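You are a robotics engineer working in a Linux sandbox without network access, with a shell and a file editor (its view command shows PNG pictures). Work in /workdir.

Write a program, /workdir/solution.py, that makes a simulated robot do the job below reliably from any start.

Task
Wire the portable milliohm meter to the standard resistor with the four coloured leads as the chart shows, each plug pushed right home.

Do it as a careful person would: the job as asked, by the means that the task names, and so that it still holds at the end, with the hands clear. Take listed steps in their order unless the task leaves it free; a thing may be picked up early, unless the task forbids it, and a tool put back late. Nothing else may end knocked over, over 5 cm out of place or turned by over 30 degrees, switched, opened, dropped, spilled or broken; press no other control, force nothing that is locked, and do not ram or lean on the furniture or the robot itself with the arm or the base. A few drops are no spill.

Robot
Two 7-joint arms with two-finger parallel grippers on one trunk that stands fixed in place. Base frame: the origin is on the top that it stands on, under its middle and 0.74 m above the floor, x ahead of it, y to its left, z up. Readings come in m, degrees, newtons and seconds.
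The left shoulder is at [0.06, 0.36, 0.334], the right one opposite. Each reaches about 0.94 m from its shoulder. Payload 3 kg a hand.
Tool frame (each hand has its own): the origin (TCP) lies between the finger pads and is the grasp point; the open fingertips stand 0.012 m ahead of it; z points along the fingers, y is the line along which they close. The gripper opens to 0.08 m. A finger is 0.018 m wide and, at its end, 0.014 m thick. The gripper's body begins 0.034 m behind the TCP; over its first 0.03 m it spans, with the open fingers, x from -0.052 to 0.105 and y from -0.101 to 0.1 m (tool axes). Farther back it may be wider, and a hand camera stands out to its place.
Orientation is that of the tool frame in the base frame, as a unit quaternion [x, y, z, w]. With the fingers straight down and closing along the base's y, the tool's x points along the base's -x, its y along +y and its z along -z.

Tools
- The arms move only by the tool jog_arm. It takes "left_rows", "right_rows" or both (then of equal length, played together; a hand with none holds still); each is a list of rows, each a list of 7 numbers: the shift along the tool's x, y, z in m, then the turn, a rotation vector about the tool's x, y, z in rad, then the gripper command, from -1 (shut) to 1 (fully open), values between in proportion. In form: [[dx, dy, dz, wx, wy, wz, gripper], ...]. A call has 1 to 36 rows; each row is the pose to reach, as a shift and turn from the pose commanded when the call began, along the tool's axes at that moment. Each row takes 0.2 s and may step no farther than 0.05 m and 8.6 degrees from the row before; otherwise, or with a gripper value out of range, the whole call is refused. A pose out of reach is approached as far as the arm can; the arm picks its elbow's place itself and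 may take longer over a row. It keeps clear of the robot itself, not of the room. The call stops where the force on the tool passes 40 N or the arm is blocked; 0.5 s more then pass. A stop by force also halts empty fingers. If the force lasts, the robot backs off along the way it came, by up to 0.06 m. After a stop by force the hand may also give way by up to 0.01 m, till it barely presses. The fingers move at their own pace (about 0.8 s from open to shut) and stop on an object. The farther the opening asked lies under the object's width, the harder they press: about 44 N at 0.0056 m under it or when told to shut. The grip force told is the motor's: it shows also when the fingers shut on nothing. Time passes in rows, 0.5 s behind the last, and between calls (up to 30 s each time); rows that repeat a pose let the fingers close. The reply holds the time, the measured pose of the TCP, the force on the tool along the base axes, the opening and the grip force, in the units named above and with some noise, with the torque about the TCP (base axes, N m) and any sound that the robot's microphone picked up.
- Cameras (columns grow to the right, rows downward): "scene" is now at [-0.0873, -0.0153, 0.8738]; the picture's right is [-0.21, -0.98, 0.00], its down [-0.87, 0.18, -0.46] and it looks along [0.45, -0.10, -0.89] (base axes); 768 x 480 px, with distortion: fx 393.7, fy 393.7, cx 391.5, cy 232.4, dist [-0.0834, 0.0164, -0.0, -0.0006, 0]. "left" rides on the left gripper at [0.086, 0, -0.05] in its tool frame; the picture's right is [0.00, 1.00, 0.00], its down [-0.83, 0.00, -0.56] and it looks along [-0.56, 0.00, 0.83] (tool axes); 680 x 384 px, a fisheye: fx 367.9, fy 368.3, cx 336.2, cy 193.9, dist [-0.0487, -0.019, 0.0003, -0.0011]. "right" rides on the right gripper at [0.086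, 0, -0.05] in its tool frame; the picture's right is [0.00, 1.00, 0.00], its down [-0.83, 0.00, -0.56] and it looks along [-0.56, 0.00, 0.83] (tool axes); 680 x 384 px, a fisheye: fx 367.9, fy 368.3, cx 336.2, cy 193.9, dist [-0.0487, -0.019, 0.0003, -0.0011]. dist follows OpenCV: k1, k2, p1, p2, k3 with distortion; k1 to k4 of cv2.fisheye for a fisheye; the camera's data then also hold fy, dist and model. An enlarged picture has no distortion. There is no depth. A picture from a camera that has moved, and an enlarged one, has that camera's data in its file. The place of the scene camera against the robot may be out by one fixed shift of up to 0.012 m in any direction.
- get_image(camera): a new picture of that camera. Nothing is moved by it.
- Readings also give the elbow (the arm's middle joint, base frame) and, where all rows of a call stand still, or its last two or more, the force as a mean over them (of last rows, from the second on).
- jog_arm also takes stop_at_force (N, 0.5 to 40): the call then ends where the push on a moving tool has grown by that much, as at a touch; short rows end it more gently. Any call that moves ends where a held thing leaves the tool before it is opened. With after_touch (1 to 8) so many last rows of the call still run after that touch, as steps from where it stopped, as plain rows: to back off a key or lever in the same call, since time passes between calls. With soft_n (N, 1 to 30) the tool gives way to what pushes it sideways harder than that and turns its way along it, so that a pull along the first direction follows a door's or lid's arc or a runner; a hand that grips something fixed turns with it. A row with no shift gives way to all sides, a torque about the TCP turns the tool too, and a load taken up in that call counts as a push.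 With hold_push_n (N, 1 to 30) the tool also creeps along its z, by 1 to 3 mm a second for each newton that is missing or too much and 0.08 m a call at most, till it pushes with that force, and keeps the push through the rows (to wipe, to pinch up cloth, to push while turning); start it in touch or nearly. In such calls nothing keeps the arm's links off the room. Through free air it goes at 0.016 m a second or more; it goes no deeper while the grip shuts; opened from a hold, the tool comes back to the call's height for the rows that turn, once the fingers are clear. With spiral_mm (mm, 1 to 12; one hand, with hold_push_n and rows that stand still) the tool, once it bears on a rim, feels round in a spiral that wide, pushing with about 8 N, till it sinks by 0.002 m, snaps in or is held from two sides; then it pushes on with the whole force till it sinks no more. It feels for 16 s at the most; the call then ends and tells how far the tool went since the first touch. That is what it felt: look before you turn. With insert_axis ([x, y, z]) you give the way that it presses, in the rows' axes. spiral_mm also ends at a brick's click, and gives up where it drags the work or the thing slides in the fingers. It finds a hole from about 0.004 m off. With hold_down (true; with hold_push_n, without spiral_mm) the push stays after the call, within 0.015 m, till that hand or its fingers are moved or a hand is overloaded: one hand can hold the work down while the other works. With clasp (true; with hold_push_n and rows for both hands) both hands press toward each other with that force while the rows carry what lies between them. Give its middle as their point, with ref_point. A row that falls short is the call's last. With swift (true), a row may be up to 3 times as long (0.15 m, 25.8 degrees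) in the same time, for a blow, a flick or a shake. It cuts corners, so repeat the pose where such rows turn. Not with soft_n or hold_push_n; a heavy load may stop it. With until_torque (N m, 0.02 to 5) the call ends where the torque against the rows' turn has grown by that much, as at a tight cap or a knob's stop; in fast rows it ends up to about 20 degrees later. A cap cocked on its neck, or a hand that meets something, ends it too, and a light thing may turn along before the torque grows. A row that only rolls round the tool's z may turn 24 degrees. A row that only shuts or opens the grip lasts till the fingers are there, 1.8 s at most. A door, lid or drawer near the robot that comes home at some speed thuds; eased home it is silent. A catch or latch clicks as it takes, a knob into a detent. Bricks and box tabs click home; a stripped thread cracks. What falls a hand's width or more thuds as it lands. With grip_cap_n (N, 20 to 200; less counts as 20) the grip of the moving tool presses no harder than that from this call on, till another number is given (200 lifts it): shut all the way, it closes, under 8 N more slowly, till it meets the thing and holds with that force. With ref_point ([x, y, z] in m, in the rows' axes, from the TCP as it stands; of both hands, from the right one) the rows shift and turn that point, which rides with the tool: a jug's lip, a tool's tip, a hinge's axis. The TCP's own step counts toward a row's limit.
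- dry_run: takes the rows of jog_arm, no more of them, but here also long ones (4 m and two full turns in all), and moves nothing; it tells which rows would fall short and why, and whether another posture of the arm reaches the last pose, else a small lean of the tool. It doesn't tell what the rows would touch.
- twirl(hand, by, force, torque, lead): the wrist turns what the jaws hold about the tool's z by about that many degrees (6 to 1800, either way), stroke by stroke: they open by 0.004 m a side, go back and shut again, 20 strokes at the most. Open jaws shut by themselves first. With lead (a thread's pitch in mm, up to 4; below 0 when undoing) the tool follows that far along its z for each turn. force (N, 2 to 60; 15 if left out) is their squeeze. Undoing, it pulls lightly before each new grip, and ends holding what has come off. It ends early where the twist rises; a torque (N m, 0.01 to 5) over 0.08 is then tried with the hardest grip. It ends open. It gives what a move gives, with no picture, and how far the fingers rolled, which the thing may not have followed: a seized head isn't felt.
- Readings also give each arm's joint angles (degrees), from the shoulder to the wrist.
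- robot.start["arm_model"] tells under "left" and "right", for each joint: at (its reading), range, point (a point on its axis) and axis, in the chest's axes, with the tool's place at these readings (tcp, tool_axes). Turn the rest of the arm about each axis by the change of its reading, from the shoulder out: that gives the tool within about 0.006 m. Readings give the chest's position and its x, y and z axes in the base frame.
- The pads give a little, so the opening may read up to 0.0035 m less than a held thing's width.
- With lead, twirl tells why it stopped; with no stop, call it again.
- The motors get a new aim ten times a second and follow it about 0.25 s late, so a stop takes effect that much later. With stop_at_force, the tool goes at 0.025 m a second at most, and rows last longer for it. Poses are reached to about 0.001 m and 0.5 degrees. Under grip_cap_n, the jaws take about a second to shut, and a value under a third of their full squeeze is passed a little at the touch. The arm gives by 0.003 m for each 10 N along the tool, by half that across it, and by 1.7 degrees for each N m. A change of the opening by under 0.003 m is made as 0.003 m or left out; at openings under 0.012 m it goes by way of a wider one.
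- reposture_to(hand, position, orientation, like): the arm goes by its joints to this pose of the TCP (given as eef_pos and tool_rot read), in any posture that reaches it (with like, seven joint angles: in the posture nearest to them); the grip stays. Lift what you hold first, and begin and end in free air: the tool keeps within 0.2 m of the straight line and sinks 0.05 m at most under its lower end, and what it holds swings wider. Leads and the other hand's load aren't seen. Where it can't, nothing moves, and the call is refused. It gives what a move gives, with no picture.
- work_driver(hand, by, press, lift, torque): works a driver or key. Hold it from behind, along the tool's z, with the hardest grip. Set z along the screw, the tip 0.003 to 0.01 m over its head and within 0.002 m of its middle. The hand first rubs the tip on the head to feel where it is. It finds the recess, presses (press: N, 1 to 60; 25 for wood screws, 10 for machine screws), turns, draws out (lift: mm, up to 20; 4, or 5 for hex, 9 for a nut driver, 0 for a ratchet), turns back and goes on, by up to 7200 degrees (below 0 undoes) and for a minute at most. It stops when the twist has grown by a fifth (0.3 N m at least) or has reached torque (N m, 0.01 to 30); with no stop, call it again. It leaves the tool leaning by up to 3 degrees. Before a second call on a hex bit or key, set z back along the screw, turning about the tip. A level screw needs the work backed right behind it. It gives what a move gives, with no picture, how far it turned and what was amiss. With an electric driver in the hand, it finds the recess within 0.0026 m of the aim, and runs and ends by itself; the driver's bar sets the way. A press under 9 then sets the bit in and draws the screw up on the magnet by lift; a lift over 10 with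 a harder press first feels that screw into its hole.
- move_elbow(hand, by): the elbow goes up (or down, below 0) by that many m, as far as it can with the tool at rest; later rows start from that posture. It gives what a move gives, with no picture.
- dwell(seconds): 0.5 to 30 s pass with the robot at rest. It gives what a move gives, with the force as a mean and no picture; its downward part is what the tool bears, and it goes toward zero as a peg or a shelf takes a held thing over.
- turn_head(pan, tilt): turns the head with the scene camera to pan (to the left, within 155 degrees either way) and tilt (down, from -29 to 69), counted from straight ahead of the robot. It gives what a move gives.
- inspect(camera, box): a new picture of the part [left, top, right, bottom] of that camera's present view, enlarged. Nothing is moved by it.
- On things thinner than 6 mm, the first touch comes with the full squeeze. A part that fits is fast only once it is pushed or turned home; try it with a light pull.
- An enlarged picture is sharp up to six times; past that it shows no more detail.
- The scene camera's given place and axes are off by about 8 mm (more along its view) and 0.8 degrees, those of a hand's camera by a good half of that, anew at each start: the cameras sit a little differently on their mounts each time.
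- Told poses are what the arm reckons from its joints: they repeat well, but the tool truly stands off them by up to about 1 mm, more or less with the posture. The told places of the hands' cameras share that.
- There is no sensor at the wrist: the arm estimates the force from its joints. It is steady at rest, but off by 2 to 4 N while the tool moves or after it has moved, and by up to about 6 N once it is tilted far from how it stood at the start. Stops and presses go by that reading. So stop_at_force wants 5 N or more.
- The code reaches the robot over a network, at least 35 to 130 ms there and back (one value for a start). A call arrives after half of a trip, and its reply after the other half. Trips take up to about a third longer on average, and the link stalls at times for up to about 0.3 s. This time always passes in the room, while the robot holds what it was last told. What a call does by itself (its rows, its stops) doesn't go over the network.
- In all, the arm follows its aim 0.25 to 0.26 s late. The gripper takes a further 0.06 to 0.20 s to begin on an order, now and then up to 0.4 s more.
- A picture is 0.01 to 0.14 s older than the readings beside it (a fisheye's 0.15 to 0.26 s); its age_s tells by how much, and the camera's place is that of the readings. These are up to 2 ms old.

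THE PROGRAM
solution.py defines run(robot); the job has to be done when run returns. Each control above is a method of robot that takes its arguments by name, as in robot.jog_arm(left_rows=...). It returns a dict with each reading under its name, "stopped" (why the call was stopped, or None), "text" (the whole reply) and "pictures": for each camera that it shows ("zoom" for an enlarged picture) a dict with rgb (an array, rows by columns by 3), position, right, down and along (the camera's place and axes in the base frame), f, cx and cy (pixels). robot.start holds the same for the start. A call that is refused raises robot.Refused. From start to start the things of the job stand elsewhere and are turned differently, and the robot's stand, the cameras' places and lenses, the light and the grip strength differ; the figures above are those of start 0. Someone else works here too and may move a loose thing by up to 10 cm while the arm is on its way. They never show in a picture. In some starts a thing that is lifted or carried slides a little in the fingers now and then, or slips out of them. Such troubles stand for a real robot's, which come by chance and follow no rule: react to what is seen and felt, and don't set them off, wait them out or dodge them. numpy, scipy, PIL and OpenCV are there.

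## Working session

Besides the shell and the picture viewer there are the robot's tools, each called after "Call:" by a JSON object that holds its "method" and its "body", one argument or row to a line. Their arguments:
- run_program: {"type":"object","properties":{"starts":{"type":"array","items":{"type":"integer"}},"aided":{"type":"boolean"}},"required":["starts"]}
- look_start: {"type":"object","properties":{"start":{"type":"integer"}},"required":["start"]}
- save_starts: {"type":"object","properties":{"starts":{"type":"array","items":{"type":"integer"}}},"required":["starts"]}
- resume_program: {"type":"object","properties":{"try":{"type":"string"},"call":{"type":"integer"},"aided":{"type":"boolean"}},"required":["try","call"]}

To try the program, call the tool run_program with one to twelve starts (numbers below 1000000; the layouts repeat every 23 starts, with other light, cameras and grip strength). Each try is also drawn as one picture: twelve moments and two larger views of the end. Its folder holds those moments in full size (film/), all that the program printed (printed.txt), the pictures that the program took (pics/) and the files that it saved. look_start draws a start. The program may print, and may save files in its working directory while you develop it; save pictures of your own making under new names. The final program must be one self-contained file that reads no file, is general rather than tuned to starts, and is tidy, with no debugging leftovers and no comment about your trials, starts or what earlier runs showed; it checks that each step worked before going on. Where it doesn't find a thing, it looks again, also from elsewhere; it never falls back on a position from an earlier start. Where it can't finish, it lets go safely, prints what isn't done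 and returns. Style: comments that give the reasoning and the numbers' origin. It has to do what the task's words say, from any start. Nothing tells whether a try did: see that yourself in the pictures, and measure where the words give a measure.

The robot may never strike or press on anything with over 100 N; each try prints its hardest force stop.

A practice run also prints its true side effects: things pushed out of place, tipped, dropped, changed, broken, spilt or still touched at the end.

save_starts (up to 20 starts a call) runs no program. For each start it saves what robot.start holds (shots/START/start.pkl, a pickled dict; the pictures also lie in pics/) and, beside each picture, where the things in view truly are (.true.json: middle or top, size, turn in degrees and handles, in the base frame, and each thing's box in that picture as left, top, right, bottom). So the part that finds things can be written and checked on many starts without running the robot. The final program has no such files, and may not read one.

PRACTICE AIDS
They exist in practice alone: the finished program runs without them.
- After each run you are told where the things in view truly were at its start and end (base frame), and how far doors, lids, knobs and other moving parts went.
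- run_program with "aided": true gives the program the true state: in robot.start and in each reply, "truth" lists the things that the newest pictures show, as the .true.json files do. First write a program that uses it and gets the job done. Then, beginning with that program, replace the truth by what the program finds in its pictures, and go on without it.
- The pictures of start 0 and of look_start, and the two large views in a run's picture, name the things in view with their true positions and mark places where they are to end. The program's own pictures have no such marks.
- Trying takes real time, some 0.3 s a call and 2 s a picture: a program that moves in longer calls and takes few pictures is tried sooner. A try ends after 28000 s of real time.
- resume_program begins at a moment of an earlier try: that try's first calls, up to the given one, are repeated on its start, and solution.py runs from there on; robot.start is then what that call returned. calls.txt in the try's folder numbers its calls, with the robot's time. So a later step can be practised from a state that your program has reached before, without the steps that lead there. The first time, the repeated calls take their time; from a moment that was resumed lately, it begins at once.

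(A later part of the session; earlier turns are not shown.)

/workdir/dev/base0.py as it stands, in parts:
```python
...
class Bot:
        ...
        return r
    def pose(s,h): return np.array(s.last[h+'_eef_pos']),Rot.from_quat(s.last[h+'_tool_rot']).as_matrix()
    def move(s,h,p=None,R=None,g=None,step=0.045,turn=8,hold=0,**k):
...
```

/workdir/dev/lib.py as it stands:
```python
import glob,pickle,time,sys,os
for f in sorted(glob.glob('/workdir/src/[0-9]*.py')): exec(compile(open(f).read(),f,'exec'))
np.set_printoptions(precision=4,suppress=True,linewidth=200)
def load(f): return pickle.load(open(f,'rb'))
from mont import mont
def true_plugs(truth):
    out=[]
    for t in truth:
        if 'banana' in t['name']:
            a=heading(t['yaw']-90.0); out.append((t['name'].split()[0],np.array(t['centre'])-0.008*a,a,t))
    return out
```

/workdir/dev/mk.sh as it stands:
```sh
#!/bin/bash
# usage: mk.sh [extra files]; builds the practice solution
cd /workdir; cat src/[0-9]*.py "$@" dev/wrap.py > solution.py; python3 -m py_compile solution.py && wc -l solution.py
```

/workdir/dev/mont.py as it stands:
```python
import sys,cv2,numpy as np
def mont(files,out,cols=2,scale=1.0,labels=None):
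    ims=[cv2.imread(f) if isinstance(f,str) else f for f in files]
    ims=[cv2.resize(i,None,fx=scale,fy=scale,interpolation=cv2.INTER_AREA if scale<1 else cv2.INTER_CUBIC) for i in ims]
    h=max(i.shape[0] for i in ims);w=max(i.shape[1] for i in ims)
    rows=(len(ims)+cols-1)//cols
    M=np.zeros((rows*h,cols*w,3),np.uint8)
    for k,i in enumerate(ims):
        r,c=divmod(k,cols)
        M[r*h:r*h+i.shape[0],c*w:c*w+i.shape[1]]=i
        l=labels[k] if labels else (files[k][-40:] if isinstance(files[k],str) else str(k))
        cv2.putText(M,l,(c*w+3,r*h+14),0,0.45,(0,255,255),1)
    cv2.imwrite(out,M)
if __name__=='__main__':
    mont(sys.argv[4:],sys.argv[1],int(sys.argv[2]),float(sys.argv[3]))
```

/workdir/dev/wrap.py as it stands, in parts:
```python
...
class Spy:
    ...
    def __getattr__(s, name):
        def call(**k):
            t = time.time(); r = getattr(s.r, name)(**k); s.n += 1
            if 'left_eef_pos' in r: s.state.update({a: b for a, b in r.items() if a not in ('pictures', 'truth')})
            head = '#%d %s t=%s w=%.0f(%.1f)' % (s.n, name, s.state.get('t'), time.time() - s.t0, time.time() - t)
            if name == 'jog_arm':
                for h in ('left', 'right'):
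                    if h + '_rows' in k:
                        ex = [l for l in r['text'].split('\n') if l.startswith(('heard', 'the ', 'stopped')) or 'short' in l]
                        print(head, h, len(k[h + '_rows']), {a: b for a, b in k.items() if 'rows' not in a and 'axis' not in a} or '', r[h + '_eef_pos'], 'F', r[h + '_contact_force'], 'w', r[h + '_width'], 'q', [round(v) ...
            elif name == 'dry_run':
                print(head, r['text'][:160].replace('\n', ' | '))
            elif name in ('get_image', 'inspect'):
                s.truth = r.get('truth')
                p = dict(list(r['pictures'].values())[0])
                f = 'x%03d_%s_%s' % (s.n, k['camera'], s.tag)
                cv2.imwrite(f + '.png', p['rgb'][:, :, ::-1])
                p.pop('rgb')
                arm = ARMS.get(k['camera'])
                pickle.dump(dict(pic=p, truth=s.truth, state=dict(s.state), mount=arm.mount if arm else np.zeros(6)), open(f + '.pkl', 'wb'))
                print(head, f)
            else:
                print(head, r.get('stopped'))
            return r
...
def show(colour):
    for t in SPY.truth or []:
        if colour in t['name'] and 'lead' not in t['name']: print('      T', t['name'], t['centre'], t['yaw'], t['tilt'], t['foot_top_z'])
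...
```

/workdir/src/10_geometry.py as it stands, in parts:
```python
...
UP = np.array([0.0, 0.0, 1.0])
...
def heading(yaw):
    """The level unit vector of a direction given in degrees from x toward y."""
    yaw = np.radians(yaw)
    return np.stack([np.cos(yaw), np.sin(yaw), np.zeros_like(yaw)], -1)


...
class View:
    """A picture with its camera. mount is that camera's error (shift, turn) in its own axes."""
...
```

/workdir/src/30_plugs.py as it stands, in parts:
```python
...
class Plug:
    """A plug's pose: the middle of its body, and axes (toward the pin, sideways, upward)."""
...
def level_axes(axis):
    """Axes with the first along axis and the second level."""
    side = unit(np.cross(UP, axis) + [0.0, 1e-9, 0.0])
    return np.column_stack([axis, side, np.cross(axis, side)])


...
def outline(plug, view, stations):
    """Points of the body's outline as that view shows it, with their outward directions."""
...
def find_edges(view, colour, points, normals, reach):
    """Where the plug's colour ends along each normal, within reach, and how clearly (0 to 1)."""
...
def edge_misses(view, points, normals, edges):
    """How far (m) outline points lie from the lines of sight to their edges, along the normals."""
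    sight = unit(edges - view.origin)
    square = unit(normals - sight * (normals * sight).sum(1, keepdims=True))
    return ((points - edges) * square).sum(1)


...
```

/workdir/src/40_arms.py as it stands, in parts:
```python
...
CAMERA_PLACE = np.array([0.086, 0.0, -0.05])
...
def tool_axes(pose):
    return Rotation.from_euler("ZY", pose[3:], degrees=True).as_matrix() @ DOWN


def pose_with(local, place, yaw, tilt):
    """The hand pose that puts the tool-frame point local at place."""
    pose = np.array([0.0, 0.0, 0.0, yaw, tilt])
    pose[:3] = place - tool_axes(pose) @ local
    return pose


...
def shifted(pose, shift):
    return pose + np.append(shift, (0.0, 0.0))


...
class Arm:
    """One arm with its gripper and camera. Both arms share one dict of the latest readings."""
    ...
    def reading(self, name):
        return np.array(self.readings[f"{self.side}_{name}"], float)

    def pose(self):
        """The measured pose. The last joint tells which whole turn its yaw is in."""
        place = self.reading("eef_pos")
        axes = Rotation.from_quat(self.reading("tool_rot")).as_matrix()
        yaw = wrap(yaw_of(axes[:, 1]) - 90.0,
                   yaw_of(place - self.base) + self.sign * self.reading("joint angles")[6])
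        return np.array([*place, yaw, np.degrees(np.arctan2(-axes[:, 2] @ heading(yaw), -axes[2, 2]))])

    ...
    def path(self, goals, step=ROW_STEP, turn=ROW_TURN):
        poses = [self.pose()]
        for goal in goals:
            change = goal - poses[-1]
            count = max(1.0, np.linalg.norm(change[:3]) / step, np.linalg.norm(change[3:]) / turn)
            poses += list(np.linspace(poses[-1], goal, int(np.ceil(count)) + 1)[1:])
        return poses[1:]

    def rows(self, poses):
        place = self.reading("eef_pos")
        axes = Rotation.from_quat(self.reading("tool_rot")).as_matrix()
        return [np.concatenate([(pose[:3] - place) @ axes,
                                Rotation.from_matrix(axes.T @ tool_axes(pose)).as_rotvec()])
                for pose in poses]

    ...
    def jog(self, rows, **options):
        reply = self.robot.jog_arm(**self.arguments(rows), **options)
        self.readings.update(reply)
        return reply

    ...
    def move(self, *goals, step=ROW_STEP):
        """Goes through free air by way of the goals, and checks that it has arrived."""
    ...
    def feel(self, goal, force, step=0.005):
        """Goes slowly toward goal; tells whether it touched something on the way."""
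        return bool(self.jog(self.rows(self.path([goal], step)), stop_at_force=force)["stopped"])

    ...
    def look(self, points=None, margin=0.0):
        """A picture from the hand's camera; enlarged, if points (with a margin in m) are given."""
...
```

View /tmp/m.png

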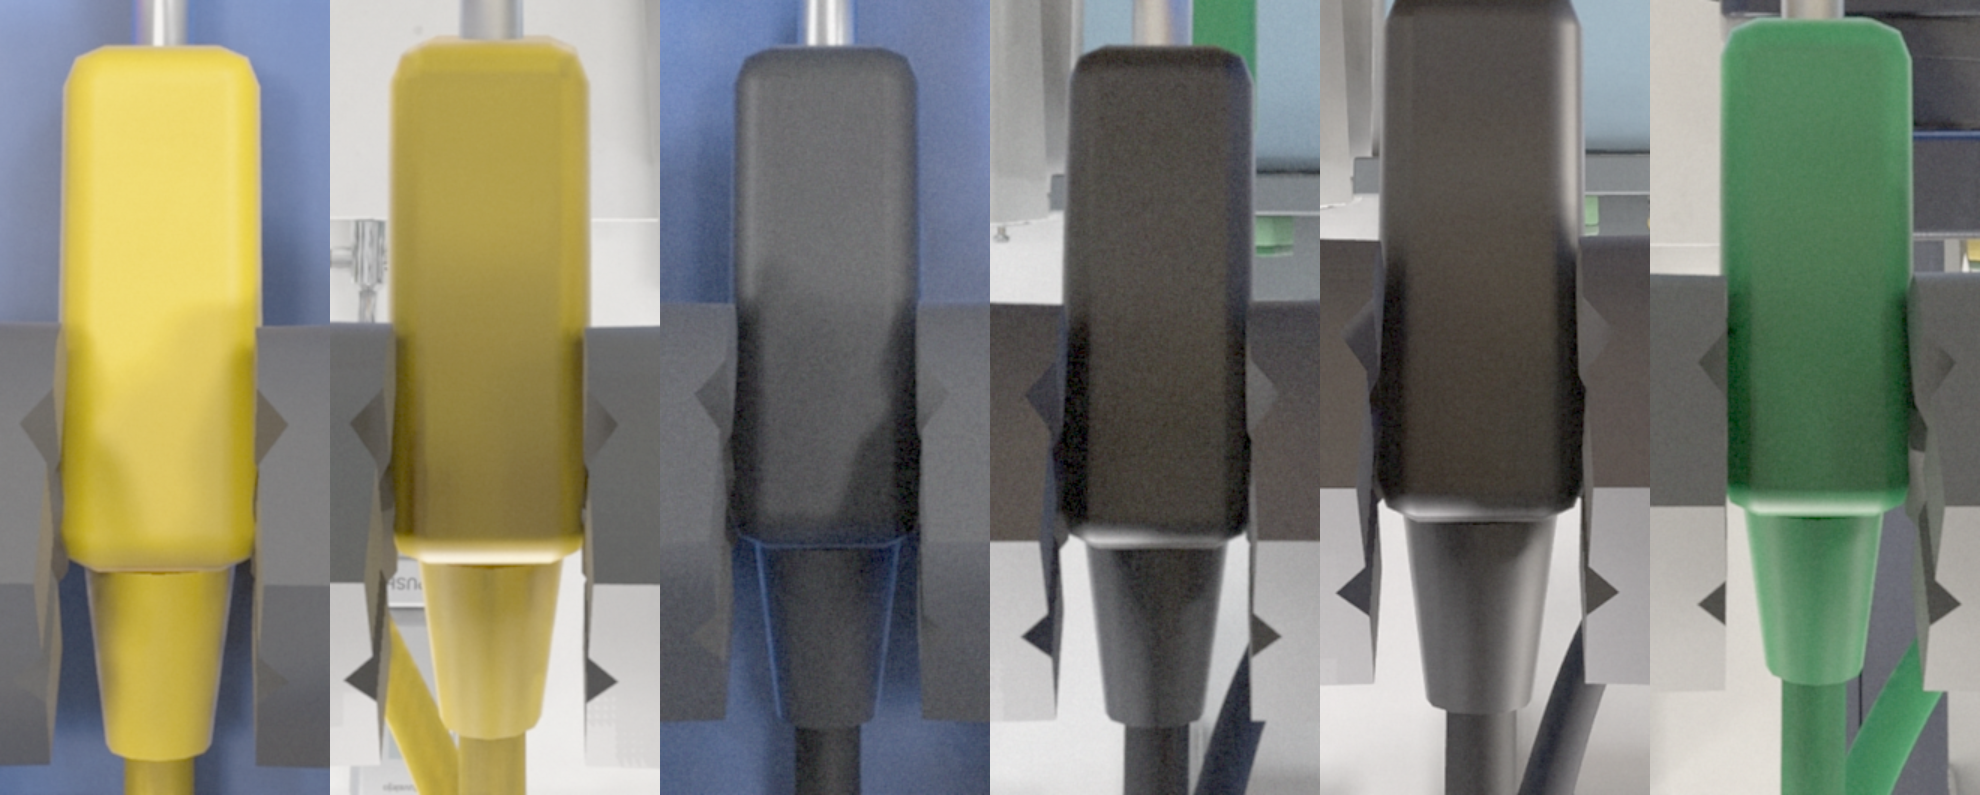

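```bash
cd /workdir/dev && cat >> lib.py <<'E'
def loadx(f):
    f=f[:-4]; d=load(f+'.pkl'); d['pic']['rgb']=cv2.imread(f+'.png')[:,:,::-1].copy(); d['view']=View(d['pic'],d['mount']); return d
def tplugs(truth, colour=None):
    out = []
    for t in truth or []:
        if 'banana' in t['name'] and (colour is None or t['name'].startswith(colour)):
            tl = np.radians(t['tilt']); a = heading(t['yaw'] - 90.0) * np.sin(tl) - UP * np.cos(tl)
            p = Plug(t['name'].split()[0], np.array(t['centre']) - 0.008 * a, level_axes(a), 1.0); p.t = t; out.append(p)
    return out
E
cat > t6.py <<'E'
from lib import *
for f in sorted(glob.glob('../runs/009_*/x*_shut.png')):
    tag=f.split('/')[-1][5:-9]; h=tag.split('_')[0]; col=tag.split('_')[1][:-1]
    out=[]
    for k in('shut','held','over'):
        g=glob.glob(os.path.dirname(f)+f'/x*_{tag}_{k}.png')
        if not g: continue
        d=loadx(g[0]); v=d['view']; p=np.array(d['state'][h+'_eef_pos']); R=Rotation.from_quat(d['state'][h+'_tool_rot']).as_matrix()
        T=min(tplugs(d['truth'],col),key=lambda q:np.linalg.norm(q.middle-p))
        if k=='shut':
            m=(T.middle-p)@R; m[1]=0; a=np.array([np.sin(np.radians(42)),0,np.cos(np.radians(42))]); A=np.c_[a,[0,-1,0],np.cross(a,[0,-1,0])]
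        pl=Plug(col,p+R@m,R@A)
        st=np.linspace(0.003,0.012,10)
        pts,nr=outline(pl,v,st); e,c=find_edges(v,col,pts,nr,0.003); mi=-edge_misses(v,pts,nr,e)*1000
        w=np.median(mi[:10]+mi[10:20]); 
        th=np.degrees(np.arctan2((T.axis@R)[0],(T.axis@R)[2]))
        out.append('%s th %.0f dw %.2f (sd %.2f) front %.2f y %.2f c %.1f'%(k,th,w,np.std(mi[:10]+mi[10:20]),np.median(mi[20:]),np.median(mi[:10]-mi[10:20])/2,c.mean()))
    print(f.split('/')[2][4:],tag,' | '.join(out))
E
python3 t6.py; grep -n 'x0[34][0-9]' ../runs/009_start6/printed.txt | cut -c1-120; sed -n 36,48p ../runs/009_start6/calls.txt | cut -c1-200
```

```text
start0 left_yellow0 shut th 42 dw 0.51 (sd 0.03) front 0.04 y -0.93 c 1.0 | held th 42 dw 0.46 (sd 0.64) front 0.26 y -0.52 c 0.9 | over th 43 dw 0.36 (sd 0.86) front -0.41 y -0.60 c 0.9
start0 right_green0 shut th 42 dw 0.44 (sd 0.04) front 0.43 y -0.33 c 1.0
start0 left_red0 shut th 42 dw 0.37 (sd 0.17) front -0.85 y -1.33 c 1.0 | held th 42 dw 0.27 (sd 0.17) front -1.04 y -0.31 c 1.0 | over th 43 dw 0.35 (sd 0.24) front -1.12 y -0.48 c 1.0
start0 right_black0 shut th 42 dw -0.50 (sd 0.02) front -0.57 y -0.49 c 0.8
start0 right_black1 shut th 42 dw -0.39 (sd 0.03) front -0.47 y -0.60 c 0.8
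start1 left_yellow0 shut th 42 dw 0.41 (sd 0.02) front 0.31 y -0.63 c 1.0 | held th 43 dw 0.45 (sd 0.08) front -0.40 y -0.10 c 1.0 | over th 43 dw 0.22 (sd 0.20) front -0.41 y -0.13 c 1.0
start1 right_green0 shut th 42 dw 0.35 (sd 0.02) front 1.05 y 0.02 c 1.0
start13 left_yellow0 shut th 42 dw 0.65 (sd 0.13) front -0.58 y -0.70 c 1.0
start17 left_yellow0 shut th 42 dw 0.38 (sd 0.02) front 0.24 y -0.38 c 1.0 | held th 50 dw 0.63 (sd 0.04) front 1.32 y -0.22 c 1.0 | over th 50 dw 0.47 (sd 0.06) front 1.01 y -0.45 c 1.0
start17 left_yellow1 shut th -138 dw 0.29 (sd 0.03) front 2.92 y 1.05 c 1.0 | held th 180 dw 0.22 (sd 0.01) front 2.86 y 0.35 c 1.0 | over th -138 dw -0.33 (sd 0.09) front 1.41 y -1.18 c 1.0
start17 right_green0 shut th 42 dw 0.25 (sd 0.05) front 1.55 y -0.31 c 1.0 | held th 42 dw -0.11 (sd 0.01) front 0.67 y -1.10 c 1.0 | over th 46 dw -0.07 (sd 0.25) front 1.26 y -0.98 c 0.9
start17 left_red0 shut th 42 dw 0.34 (sd 0.08) front -0.21 y -0.28 c 1.0 | held th 42 dw 1.45 (sd 0.72) front -0.12 y 0.46 c 1.0 | over th 46 dw 1.10 (sd 0.69) front -0.08 y -0.01 c 1.0
start17 right_black0 shut th 42 dw -0.28 (sd 0.20) front 0.94 y 0.18 c 1.0 | held th 42 dw -0.11 (sd 0.04) front 0.05 y -1.00 c 1.0 | over th 43 dw 0.77 (sd 0.66) front 0.64 y -0.60 c 0.6
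start3 left_yellow0 shut th 42 dw 0.36 (sd 0.04) front 0.37 y -0.90 c 1.0 | held th 42 dw 0.30 (sd 0.03) front 0.52 y -0.23 c 1.0 | over th 43 dw 0.01 (sd 0.06) front 0.16 y -0.02 c 1.0
start3 right_green0 shut th 42 dw 0.06 (sd 0.06) front -0.08 y -0.15 c 1.0
start3 right_green1 shut th 42 dw 0.04 (sd 0.07) front -0.25 y -0.71 c 1.0 | held th 46 dw 0.05 (sd 0.21) front 0.76 y -0.74 c 1.0 | over th 50 dw 0.33 (sd 0.02) front 1.13 y -0.43 c 1.0
start3 left_red0 shut th 42 dw -0.23 (sd 1.03) front -0.63 y 0.53 c 1.0 | held th 42 dw 0.27 (sd 0.01) front 0.12 y 1.29 c 1.0 | over th 45 dw 0.23 (sd 0.49) front -0.15 y 1.33 c 1.0
start3 left_red1 shut th 42 dw 0.27 (sd 0.03) front 0.08 y -0.63 c 1.0
start3 right_black0 shut th 42 dw -0.43 (sd 0.16) front -0.87 y -0.15 c 1.0
start6 left_yellow0 shut th 42 dw 0.26 (sd 0.02) front 0.30 y -0.63 c 1.0 | held th 42 dw 0.29 (sd 0.19) front -0.72 y 0.02 c 1.0 | over th 43 dw 0.15 (sd 0.17) front -0.68 y -0.53 c 0.9
start6 right_green0 shut th 42 dw 0.47 (sd 0.13) front -0.50 y -1.29 c 1.0 | held th 42 dw 0.31 (sd 0.03) front 0.25 y -0.26 c 1.0 | over th 43 dw -0.21 (sd 0.16) front 0.02 y -0.71 c 1.0
start6 right_green1 shut th -138 dw -5.60 (sd 0.00) front -2.78 y 0.00 c 0.0 | held th 2 dw -5.60 (sd 0.00) front -2.78 y 0.00 c 0.0 | over th 44 dw -5.60 (sd 0.00) front -2.78 y 0.00 c 0.0
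start6 left_red0 shut th 42 dw 0.18 (sd 0.06) front -0.04 y -0.95 c 1.0 | held th 42 dw -0.08 (sd 0.24) front -1.17 y 0.01 c 1.0 | over th 43 dw 0.06 (sd 0.25) front -1.07 y 0.04 c 1.0
start6 right_black0 shut th 42 dw -0.51 (sd 0.07) front -0.95 y -1.03 c 1.0 | held th 42 dw -0.30 (sd 0.03) front 0.41 y 0.09 c 1.0 | over th 43 dw 0.06 (sd 1.08) front -0.67 y 0.58 c 0.7
start8 left_yellow0 shut th 42 dw 0.50 (sd 0.10) front -0.03 y -0.89 c 1.0
start9 left_yellow0 shut th 42 dw 0.44 (sd 0.02) front 0.43 y -0.66 c 1.0
36:#31 inspect t=48.4 w=50(0.9) x031_left_yellow0_pre
43:#35 inspect t=52.7 w=56(0.9) x035_left_yellow0_shut
47:#38 get_image t=59.5 w=79(1.2) x038_left_yellow0_stage
52:#39 inspect t=59.5 w=81(1.2) x039_left_yellow0_held
57:#42 inspect t=63.1 w=91(1.5) x042_left_yellow0_over
59:#43 inspect t=63.1 w=92(1.0) x043_scene_yellow0_over
68:#49 inspect t=74.1 w=112(1.1) x049_scene_yellow0_after
36 56.3 s jog_arm
37 59.5 s jog_arm
38 59.7 s get_image
39 59.8 s inspect
40 61.7 s jog_arm
41 63.1 s jog_arm
42 63.3 s inspect
43 63.4 s inspect
44 65.6 s jog_arm
45 67.8 s jog_arm
46 68.6 s jog_arm
47 70.3 s jog_arm
48 74.1 s jog_arm
```

```bash
cd /workdir/dev && cat > t7.py <<'E'
from lib import *
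for f in sorted(glob.glob('../runs/009_start6/x*.pkl')):
    h=f.split('/')[-1].split('_')[1]
    if h=='scene': continue
    d=load(f); p=np.array(d['state'][h+'_eef_pos']); R=Rotation.from_quat(d['state'][h+'_tool_rot']).as_matrix()
    P=d['pic']
    print(f.split('/')[-1][:-4].ljust(28),((P['position']-p)@R*1000).round(1),(P['along']@R).round(4),(P['right']@R).round(4),P['age_s'])
E
python3 t7.py
```

```text
x004_left_cal                [ 86.5   0.3 -50.4] [-0.5605 -0.0027  0.8282] [-0.0019  1.      0.0019] 0.182
x006_left_cal                [ 86.5  -0.5 -50.6] [-0.5625 -0.0005  0.8268] [0.0009 1.     0.0013] 0.186
x008_left_cal                [ 85.9  -0.5 -50.7] [-0.5635  0.002   0.8262] [ 0.0029  1.     -0.0004] 0.202
x010_left_cal                [ 85.7  -0.6 -50.3] [-0.5632  0.0001  0.8264] [-0.0006  1.     -0.0006] 0.189
x014_right_cal               [ 85.6   0.4 -50.6] [-0.5624  0.0018  0.8269] [ 0.0006  1.     -0.0018] 0.206
x016_right_cal               [ 85.8  -0.6 -50.5] [-0.5628  0.0003  0.8266] [-0.0016  1.     -0.0015] 0.203
x018_right_cal               [ 87.   -0.8 -49.7] [-0.5622  0.0017  0.827 ] [-0.0001  1.     -0.0021] 0.206
x020_right_cal               [ 86.7  -0.5 -50.3] [-0.5619  0.0006  0.8272] [-0.002   1.     -0.0019] 0.196
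x024_left_yellow0_survey     [ 86.4   0.3 -50.8] [-0.5603 -0.0014  0.8282] [-0.0004  1.      0.0014] 0.195
x029_left_yellow0_side       [ 86.1   0.4 -51. ] [-0.5607 -0.0016  0.828 ] [-0.      0.9999  0.002 ] 0.196
x031_left_yellow0_pre        [ 86.7   0.4 -50.3] [-0.561  -0.0029  0.8278] [-0.0006  1.      0.0031] 0.191
x035_left_yellow0_shut       [ 86.6   0.4 -50.4] [-0.5606 -0.0017  0.8281] [-0.0018  1.0001  0.0008] 0.196
x038_left_yellow0_stage      [ 86.1  -0.4 -51. ] [-0.5627  0.0021  0.8265] [-0.0001  1.     -0.0027] 0.187
x039_left_yellow0_held       [ 86.1  -0.5 -51. ] [-0.5627  0.0025  0.8265] [ 0.0004  1.     -0.0027] 0.194
x042_left_yellow0_over       [ 85.9   0.  -50.6] [-0.5634  0.002   0.8261] [ 0.0003  1.     -0.0023] 0.204
x050_left_yellow0_after      [ 86.5   0.  -51. ] [-0.5622 -0.003   0.827 ] [-0.0045  1.      0.0005] 0.213
x052_left_yellow1_survey     [ 86.9  -0.1 -50.5] [-0.5612  0.0007  0.8277] [ 0.001   1.     -0.0001] 0.184
x058_right_green0_survey     [ 85.6   0.3 -50.4] [-0.5607  0.0008  0.8281] [ 0.0006  1.     -0.0005] 0.194
x063_right_green0_side       [ 85.4   1.  -50.5] [-0.561  -0.001   0.8278] [-0.0003  1.0001  0.001 ] 0.195
x065_right_green0_pre        [ 86.2   0.3 -50.7] [-0.5611  0.0012  0.8277] [ 0.0002  1.     -0.0011] 0.213
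x069_right_green0_shut       [ 85.9   0.6 -50.7] [-0.56   -0.0007  0.8285] [-0.0008  1.      0.0003] 0.211
x072_right_green0_stage      [ 86.8  -1.  -50. ] [-0.5641  0.0016  0.8256] [-0.0006  1.     -0.0024] 0.201
x073_right_green0_held       [ 86.9  -0.9 -50.1] [-0.5638  0.0012  0.8258] [-0.0011  1.     -0.0022] 0.208
x076_right_green0_over       [ 86.9  -0.  -50.6] [-0.563  -0.0003  0.8264] [-0.0013  1.     -0.0005] 0.186
x084_right_green0_after      [ 86.1  -0.4 -50. ] [-0.5615  0.0029  0.8274] [ 0.0011  1.     -0.0028] 0.185
x086_right_green1_survey     [ 85.5   0.2 -50.9] [-0.5603 -0.0003  0.8283] [0.0014 1.     0.0015] 0.196
x091_right_green1_side       [ 86.   -1.  -50.8] [-0.5639  0.0012  0.8259] [0.003  0.9999 0.0005] 0.201
x093_right_green1_pre        [ 85.9  -0.6 -51. ] [-0.5614  0.0017  0.8276] [ 0.0011  1.     -0.0014] 0.196
x097_right_green1_shut       [ 86.   -0.1 -50.6] [-0.5624 -0.      0.8269] [0.0007 0.9999 0.0005] 0.207
x099_right_green1_stage      [ 87.6  -0.7 -50.4] [-0.5636  0.0002  0.8261] [-0.0008  1.     -0.0008] 0.187
x100_right_green1_held       [ 87.7  -0.8 -50.3] [-0.5637 -0.0001  0.8261] [-0.0008  1.     -0.0005] 0.204
x103_right_green1_over       [ 86.8  -0.6 -50.7] [-0.5632 -0.0004  0.8263] [-0.0012  1.     -0.0003] 0.205
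x110_left_red0_survey        [ 86.4   0.3 -50.9] [-0.5591 -0.0007  0.8291] [0.0007 1.     0.0014] 0.187
x115_left_red0_side          [ 86.3   0.6 -50.1] [-0.5632 -0.0013  0.8263] [-0.0002  1.      0.0013] 0.199
x117_left_red0_pre           [ 86.4   0.4 -50.6] [-0.5619  0.0001  0.8273] [-0.0007  1.     -0.0006] 0.207
x121_left_red0_shut          [ 86.5   0.7 -50.4] [-0.561  -0.0006  0.8278] [-0.0007  1.0001  0.    ] 0.187
x124_left_red0_stage         [ 85.7  -0.6 -50.6] [-0.5629  0.0028  0.8266] [ 0.0029  1.     -0.0014] 0.203
x125_left_red0_held          [ 84.9  -0.4 -50. ] [-0.5627  0.0025  0.8267] [ 0.0031  1.     -0.001 ] 0.21
x128_left_red0_over          [ 85.6  -0.2 -50.9] [-0.5616  0.0006  0.8273] [ 0.0003  1.     -0.0005] 0.211
x136_left_red0_after         [ 86.4  -0.1 -50.5] [-0.5635 -0.0028  0.8261] [-0.0031  1.      0.0013] 0.187
x138_left_red1_survey        [ 86.5   0.2 -50.2] [-0.5617 -0.0008  0.8274] [-0.0018  1.     -0.0002] 0.208
x144_right_black0_survey     [ 85.5   0.4 -50.5] [-0.5602  0.0016  0.8284] [-0.0004  1.     -0.0021] 0.214
x149_right_black0_side       [ 86.2   0.3 -50.6] [-0.5629 -0.0008  0.8265] [0.     1.     0.0009] 0.188
x151_right_black0_pre        [ 86.    0.7 -50.6] [-0.5619 -0.002   0.8273] [-0.0008  1.      0.0019] 0.183
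x155_right_black0_shut       [ 86.    0.5 -50.5] [-0.5615 -0.0015  0.8276] [-0.0001  1.      0.0017] 0.193
x158_right_black0_stage      [ 87.3  -0.5 -49.8] [-0.5642 -0.0004  0.8256] [-0.0008  1.     -0.0001] 0.199
x159_right_black0_held       [ 87.3  -0.5 -49.8] [-0.5642 -0.0008  0.8256] [-0.0013  1.      0.0001] 0.206
x162_right_black0_over       [ 86.5  -0.2 -50.7] [-0.5632  0.      0.8265] [-0.0011  1.     -0.0007] 0.196
x171_right_black0_after      [ 85.8  -0.7 -50.5] [-0.5616  0.0045  0.8274] [ 0.0048  1.     -0.0023] 0.19
x173_right_black1_survey     [ 85.5  -0.2 -50.6] [-0.56    0.0005  0.8286] [0.0027 1.     0.0012] 0.211
```

```bash
cd /workdir && cat > dev/e8.py <<'E'

def run(robot):
    readings=dict(robot.start)
    print(list(readings))
    robot.start['arm_model']={'left':{'point':[[0.06,0.36,0]]},'right':{'point':[[0.06,-0.36,0]]}}
    a=Arm(robot,readings,'left'); b=Arm(robot,readings,'right'); a.opening=0
    obs=pose_with(CAMERA_PLACE,np.array([0.28,-0.45,0.23]),-90,95)
    try:
        r=robot.reposture_to(hand='right',position=list(map(float,obs[:3])),orientation=list(map(float,Rotation.from_matrix(tool_axes(obs)).as_quat())),like=[-40,20,0,130,0,100,30]); print(r['text']); readings.update(r)
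    except robot.Refused as e: print('REFUSED',e); b.move(obs)
    print(b.pose(),obs)
    for i in range(3):
        v=b.look(); p=b.reading('eef_pos'); R=Rotation.from_quat(b.reading('tool_rot')).as_matrix()
        print(p,b.reading('tool_rot'),v.picture['position'],((v.picture['position']-p)@R*1000).round(1),v.picture['along']@R)
        readings.update(robot.dwell(seconds=0.5))
    tip=np.array([0.0216,0,0.0393]); sock=np.array([0.2822,0.0222,0.0684])
    for d in (15,10,7):
        over=pose_with(tip,sock+[0,0,0.006],-180,-42+d)
        if d==15:
            a.move(shifted(over,[0,0,0.04])); b.look(sock+[0,0,0.07],0.05); a.look()
        a.move(over,step=0.01); a.move(over)
        for i in range(2):
            v=a.look(); p=a.reading('eef_pos'); R=Rotation.from_quat(a.reading('tool_rot')).as_matrix()
            print(p,a.reading('tool_rot'),v.picture['position'],((v.picture['position']-p)@R*1000).round(1),v.picture['along']@R)
            readings.update(robot.dwell(seconds=0.5))
        home=shifted(over,[0,0,-0.0224])
        a.feel(home,7,step=0.003)
        left=a.pose()[2]-home[2]; print('LEFT',d,left*1000)
        axis=[float(x) for x in -UP@tool_axes(over)]
        a.jog(np.zeros((2,6)),hold_push_n=12,spiral_mm=3,insert_axis=axis)
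        left=a.pose()[2]-home[2]; print('LEFT',left*1000)
        b.look(sock+[0,0,0.02],0.05); show('yellow'); show('meter')
        if d<15:
          for i in range(2):
            a.jog(np.zeros((6,6)),hold_push_n=18 if d==10 else 30,insert_axis=axis)
            left=a.pose()[2]-home[2]; print('LEFT',left*1000, a.reading('wrist_torque'))
          b.look(sock+[0,0,0.02],0.05); show('yellow'); show('meter')
        if d>7: a.jog(a.rows(a.path([shifted(a.pose(),[0,0,0.025])],0.005)))
E
dev/mk.sh dev/e8.py
```

```text
647 solution.py
```

Call:
{"method": "resume_program", "body": {
  "try": "009_start6",
  "call": 41,
  "aided": true
}}

```text
start 6: the program ran to its end; ended at 118 s after 45 calls; force stops 0; side effects: kelvin yellow lead b is still touched; picture: runs/010_start6/film.png
truly, at the start (base frame, m): yellow test lead middle [0.471, 0.398, 0.003]; yellow banana plug middle [0.353, 0.441, 0.006], turned -116.0 degrees; yellow banana plug middle [0.335, 0.405, 0.006], turned -116.0 degrees; red test lead middle [0.349, 0.325, 0.003]; red banana plug middle [0.193, 0.334, 0.006], turned -67.0 degrees; red banana plug middle [0.209, 0.297, 0.006], turned -67.0 degrees; black test lead middle [0.377, -0.518, 0.003]; black banana plug middle [0.233, -0.461, 0.006], turned -104.0 degrees; black banana plug middle [0.223, -0.5, 0.006], turned -104.0 degrees; green test lead middle [0.536, -0.583, 0.003]; green banana plug middle [0.382, -0.57, 0.006], turned -89.0 degrees; green banana plug middle [0.384, -0.61, 0.006], turned -87.0 degrees; wiring chart middle [0.639, -0.05, 0.133], turned -90.0 degrees; standard resistor middle [0.317, -0.21, 0.04], turned -90.0 degrees; notebook middle [0.635, 0.355, 0.007], turned 2.0 degrees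; four-wire kit board middle [0.372, -0.09, 0.006], turned -90.0 degrees
truly, at the end (base frame, m): yellow test lead middle [0.269, 0.145, 0.046]; yellow banana plug middle [0.346, 0.363, 0.006], turned 142.0 degrees; yellow banana plug middle [0.28, 0.022, 0.075], turned 90.0 degrees; red test lead middle [0.349, 0.323, 0.003]; red banana plug middle [0.193, 0.334, 0.006], turned -67.0 degrees; red banana plug middle [0.209, 0.297, 0.006], turned -67.0 degrees; black test lead middle [0.377, -0.518, 0.003]; green test lead middle [0.536, -0.583, 0.003]; portable milliohm meter middle [0.315, 0.001, 0.04], turned -89.0 degrees; four-wire kit board middle [0.372, -0.09, 0.006], turned -90.0 degrees; standard resistor middle [0.317, -0.21, 0.04], turned -90.0 degrees; wiring chart middle [0.639, -0.05, 0.133], turned -90.0 degrees
```

```bash
cd /workdir && cut -c1-300 runs/010_start6/printed.txt | grep -v '^ *$'; ls runs/010_start6/*.png
```

```text
['stopped', 'text', 't', 'left_eef_pos', 'left_tool_rot', 'left_contact_force', 'left_wrist_torque', 'left_width', 'left_grip_force', 'left_joint angles', 'left_elbow', 'right_eef_pos', 'right_tool_rot', 'right_contact_force', 'right_wrist_torque', 'right_width', 'right_grip_force', 'right_joint ang
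#1 reposture_to t=65.2 w=4(4.0) None
t: 65.2
left_eef_pos: [0.2917, 0.0217, 0.12]
left_tool_rot: [0.934, 0.001, -0.356, 0.001]
left_contact_force: [1.3, -0.4, -1.3]
left_wrist_torque: [0.14, 0.14, 0.09]
left_width: 0.011
left_grip_force: 37.6
left_joint angles: [22.8, 16.8, 21.6, 134.0, 25.0, 63.9, -152.5]
left_elbow: [0.2001, 0.268, 0.614]
right_eef_pos: [0.2799, -0.3927, 0.149]
right_tool_rot: [0.478, 0.478, 0.522, -0.521]
right_contact_force: [-2.9, -2.7, 1.6]
right_wrist_torque: [-0.34, -0.02, -0.13]
right_width: 0.08
right_grip_force: 0.1
right_joint angles: [-59.6, 23.7, 9.3, 150.6, 39.6, 97.3, 6.6]
right_elbow: [0.1741, -0.5269, 0.591]
chest position: [0.0001, 0.0001, 0.3341]
chest axes: [[1.0, -0.0001, 0.0], [0.0001, 1.0, 0.0], [0.0, 0.0, 1.0]]
head pan, tilt: [-4.3, 63.9]
[  0.2799  -0.3927   0.149  -90.0597  94.9841] [  0.28    -0.3927   0.1487 -90.      95.    ]
#2 get_image t=65.2 w=6(1.8) x002_right_
[ 0.2799 -0.3927  0.149 ] [ 0.478  0.478  0.522 -0.521] [ 0.2799 -0.4499  0.2307] [ 86.4   0.1 -49.9] [-0.563  -0.0002  0.8264]
#3 dwell t=66.5 w=7(1.6) None
#4 get_image t=66.5 w=8(1.0) x004_right_
[ 0.28   -0.3927  0.149 ] [ 0.478  0.478  0.522 -0.52 ] [ 0.2799 -0.4499  0.2308] [ 86.4   0.2 -50. ] [-0.563  -0.0018  0.8264]
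#5 dwell t=67.8 w=10(1.8) None
#6 get_image t=67.8 w=11(1.2) x006_right_
[ 0.28   -0.3927  0.149 ] [ 0.478  0.479  0.522 -0.52 ] [ 0.2799 -0.4498  0.2308] [ 86.4   0.2 -49.9] [-0.562  -0.0014  0.8271]
#7 dwell t=69.1 w=13(1.7) None
#8 jog_arm t=70.1 w=16(2.4) left 2  [0.2805, 0.0223, 0.1592] F [0.6, 0.6, -0.2] w 0.011 q [26, 3, 24, 143, 24, 55, -148] 
#9 inspect t=70.1 w=17(1.3) x009_right_
#10 get_image t=70.1 w=18(1.2) x010_left_
#11 jog_arm t=71.9 w=21(3.2) left 4  [0.2811, 0.0222, 0.1188] F [1.5, -1.3, -1.5] w 0.011 q [26, 9, 24, 143, 22, 49, -147] 
#12 jog_arm t=72.7 w=23(1.8) left 1  [0.281, 0.0223, 0.1189] F [1.1, -1.0, -1.5] w 0.011 q [26, 9, 24, 143, 23, 49, -148] 
#13 get_image t=72.7 w=24(0.9) x013_left_
[0.281  0.0223 0.1189] [ 0.972  0.    -0.235  0.002] [0.3806 0.0227 0.1248] [ 85.9  -0.3 -50.8] [-0.5636  0.0009  0.826 ]
#14 dwell t=74.0 w=26(1.8) None
#15 get_image t=74.0 w=27(0.9) x015_left_
[0.281  0.0223 0.119 ] [ 0.972  0.    -0.235  0.001] [0.3806 0.0227 0.1248] [ 85.9  -0.3 -50.7] [-0.5637  0.0022  0.826 ]
#16 dwell t=75.2 w=28(1.5) None
#17 jog_arm t=77.0 w=32(3.8) left 8 {'stop_at_force': 7} [0.2809, 0.0222, 0.1094] F [2.1, 0.0, -1.8] w 0.011 q [26, 10, 24, 143, 22, 47, -148] ["stopped in row 6 (left hand): the force on the tool changed by as much as was asked; the commanded pose now lies on the row's line, as far along as the too
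LEFT 15 12.577248805022922
#18 jog_arm t=82.9 w=47(15.2) left 2 {'hold_push_n': 12, 'spiral_mm': 3} [0.2843, 0.0249, 0.1087] F [2.7, -2.8, 0.2] w 0.0112 q [25, 11, 24, 143, 23, 47, -150] ['the left tool went since the first touch: [0.003, 0.0028, -0.0005]', 'stopped in row 2 (left hand): it sank and bears again, or is held fr
LEFT 11.87724880502293
#19 inspect t=82.9 w=49(1.3) x019_right_
      T yellow banana plug [0.346, 0.365, 0.006] 149.0 88 [0.0, 0.013]
      T yellow banana plug [0.278, 0.024, 0.087] 91.0 12 [0.062, 0.111]
      T portable milliohm meter [0.317, 0.0, 0.04] -90.0 0 [0.012, 0.068]
#20 jog_arm t=85.0 w=53(4.9) left 6  [0.2841, 0.0251, 0.1341] F [0.7, 1.5, -1.9] w 0.0112 q [25, 7, 24, 143, 23, 52, -148] 
#21 jog_arm t=86.0 w=56(2.6) left 2  [0.2841, 0.0226, 0.1188] F [1.5, 1.3, -2.2] w 0.0112 q [24, 11, 24, 140, 23, 54, -150] 
#22 jog_arm t=86.8 w=58(1.9) left 1  [0.2852, 0.0215, 0.1197] F [1.4, 1.7, -1.3] w 0.0112 q [24, 12, 24, 140, 23, 54, -150] 
#23 get_image t=86.8 w=59(0.9) x023_left_
[0.2852 0.0215 0.1197] [ 0.961  0.    -0.277  0.001] [0.3848 0.0217 0.1168] [ 85.9  -0.2 -50.6] [-0.5638 -0.0005  0.8259]
#24 dwell t=88.1 w=61(1.7) None
#25 get_image t=88.1 w=62(1.5) x025_left_
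[0.2851 0.0215 0.1197] [ 0.961  0.    -0.277  0.001] [0.3848 0.0217 0.1168] [ 85.9  -0.2 -50.6] [-0.5638 -0.0005  0.8259]
#26 dwell t=89.5 w=64(1.7) None
#27 jog_arm t=91.0 w=67(3.2) left 8 {'stop_at_force': 7} [0.2849, 0.0219, 0.1126] F [2.8, 1.6, 0.1] w 0.0112 q [24, 13, 24, 140, 23, 53, -150] ["stopped in row 4 (left hand): the force on the tool changed by as much as was asked; the commanded pose now lies on the row's line, as far along as the too
LEFT 10 15.82545371361524
#28 jog_arm t=96.3 w=81(14.5) left 2 {'hold_push_n': 12, 'spiral_mm': 3} [0.2888, 0.0227, 0.105] F [2.5, 0.9, -0.7] w 0.011 q [24, 14, 23, 139, 22, 53, -150] ['the left tool went since the first touch: [0.0038, 0.0011, -0.0075]', 'stopped in row 2 (left hand): it sank and bears again, or is held fro
LEFT 8.22545371361523
#29 inspect t=96.3 w=83(1.3) x029_right_
      T yellow banana plug [0.346, 0.365, 0.006] 149.0 88 [0.0, 0.013]
      T yellow banana plug [0.28, 0.023, 0.084] 90.0 4 [0.06, 0.107]
      T portable milliohm meter [0.317, 0.0, 0.04] -90.0 0 [0.012, 0.068]
#30 jog_arm t=98.3 w=87(4.4) left 6 {'hold_push_n': 18} [0.2902, 0.0222, 0.1016] F [-0.3, 2.4, 14.4] w 0.011 q [24, 15, 23, 139, 22, 53, -150] 
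LEFT 4.82545371361523 [0.17 0.26 0.22]
#31 jog_arm t=100.2 w=91(4.2) left 6 {'hold_push_n': 18} [0.2905, 0.0221, 0.1002] F [0.9, -0.3, 15.5] w 0.011 q [24, 16, 23, 139, 22, 52, -150] 
LEFT 3.4254537136152314 [0.19 0.3  0.17]
#32 inspect t=100.2 w=92(1.0) x032_right_
      T yellow banana plug [0.346, 0.365, 0.006] 149.0 88 [0.0, 0.013]
      T yellow banana plug [0.281, 0.022, 0.079] 90.0 2 [0.056, 0.102]
      T portable milliohm meter [0.317, 0.0, 0.04] -90.0 0 [0.012, 0.068]
#33 jog_arm t=102.1 w=97(4.8) left 6  [0.2889, 0.0225, 0.1195] F [2.1, 0.5, -1.4] w 0.011 q [23, 12, 24, 139, 23, 55, -150] 
#34 jog_arm t=103.0 w=99(2.0) left 1  [0.2861, 0.0227, 0.1189] F [2.5, 0.8, -0.3] w 0.011 q [23, 13, 24, 139, 24, 57, -151] 
#35 jog_arm t=103.8 w=101(1.7) left 1  [0.2872, 0.0217, 0.1188] F [2.0, 0.7, -0.4] w 0.011 q [23, 14, 24, 138, 24, 57, -151] 
#36 get_image t=103.8 w=102(0.9) x036_left_
[0.2872 0.0217 0.1188] [ 0.953  0.    -0.302  0.   ] [0.3868 0.0219 0.1107] [ 86.1  -0.2 -50.7] [-0.564   0.0004  0.8259]
#37 dwell t=105.1 w=104(1.7) None
#38 get_image t=105.1 w=104(0.9) x038_left_
[0.2872 0.0217 0.1188] [ 0.953  0.    -0.302  0.   ] [0.3867 0.0219 0.1106] [ 86.1  -0.2 -50.6] [-0.564   0.0003  0.8258]
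#39 dwell t=106.4 w=106(1.7) None
#40 jog_arm t=107.9 w=110(3.4) left 8 {'stop_at_force': 7} [0.2875, 0.0215, 0.1116] F [1.4, -0.4, 1.6] w 0.011 q [23, 14, 24, 138, 23, 56, -151] ["stopped in row 5 (left hand): the force on the tool changed by as much as was asked; the commanded pose now lies on the row's line, as far along as the t
LEFT 7 15.018073634260027
#41 jog_arm t=113.6 w=125(15.4) left 2 {'hold_push_n': 12, 'spiral_mm': 3} [0.2908, 0.0227, 0.1002] F [0.7, 1.9, 2.2] w 0.011 q [22, 17, 24, 137, 23, 56, -151] ['the left tool went since the first touch: [0.0031, 0.001, -0.0112]', 'stopped in row 2 (left hand): it sank and bears again, or is held fr
LEFT 3.618073634260019
#42 inspect t=113.6 w=126(1.3) x042_right_
      T yellow banana plug [0.346, 0.365, 0.006] 149.0 88 [0.0, 0.013]
      T yellow banana plug [0.28, 0.023, 0.08] 90.0 1 [0.057, 0.103]
      T portable milliohm meter [0.315, 0.001, 0.04] -89.0 0 [0.012, 0.068]
#43 jog_arm t=115.6 w=131(4.6) left 6 {'hold_push_n': 30} [0.2911, 0.0221, 0.097] F [-5.4, 5.7, 29.5] w 0.011 q [22, 18, 24, 137, 22, 56, -151] 
LEFT 0.4180736342600244 [-0.02  0.09  0.12]
#44 jog_arm t=117.4 w=135(3.7) left 6 {'hold_push_n': 30} [0.2908, 0.0224, 0.0953] F [-2.2, 5.5, 23.4] w 0.011 q [22, 18, 24, 137, 22, 55, -151] ['heard: snap']
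LEFT -1.2819263657399826 [-0.24  0.12  0.18]
#45 inspect t=117.4 w=136(1.0) x045_right_
      T yellow banana plug [0.346, 0.363, 0.006] 142.0 90 [0.0, 0.012]
      T yellow banana plug [0.28, 0.022, 0.075] 90.0 2 [0.052, 0.098]
      T portable milliohm meter [0.315, 0.001, 0.04] -89.0 0 [0.012, 0.068]
WALL 136 SIM 117.4
runs/010_start6/film.png
runs/010_start6/x002_right_.png
runs/010_start6/x004_right_.png
runs/010_start6/x006_right_.png
runs/010_start6/x009_right_.png
runs/010_start6/x010_left_.png
runs/010_start6/x013_left_.png
runs/010_start6/x015_left_.png
runs/010_start6/x019_right_.png
runs/010_start6/x023_left_.png
runs/010_start6/x025_left_.png
runs/010_start6/x029_right_.png
runs/010_start6/x032_right_.png
runs/010_start6/x036_left_.png
runs/010_start6/x038_left_.png
runs/010_start6/x042_right_.png
runs/010_start6/x045_right_.png
```

```bash
cd /workdir && python3 dev/mont.py /tmp/m.png 3 0.8 runs/010_start6/x0{09,19,45}*.png runs/010_start6/x0{02,10,13}*.png
```

```text
(no output)
```

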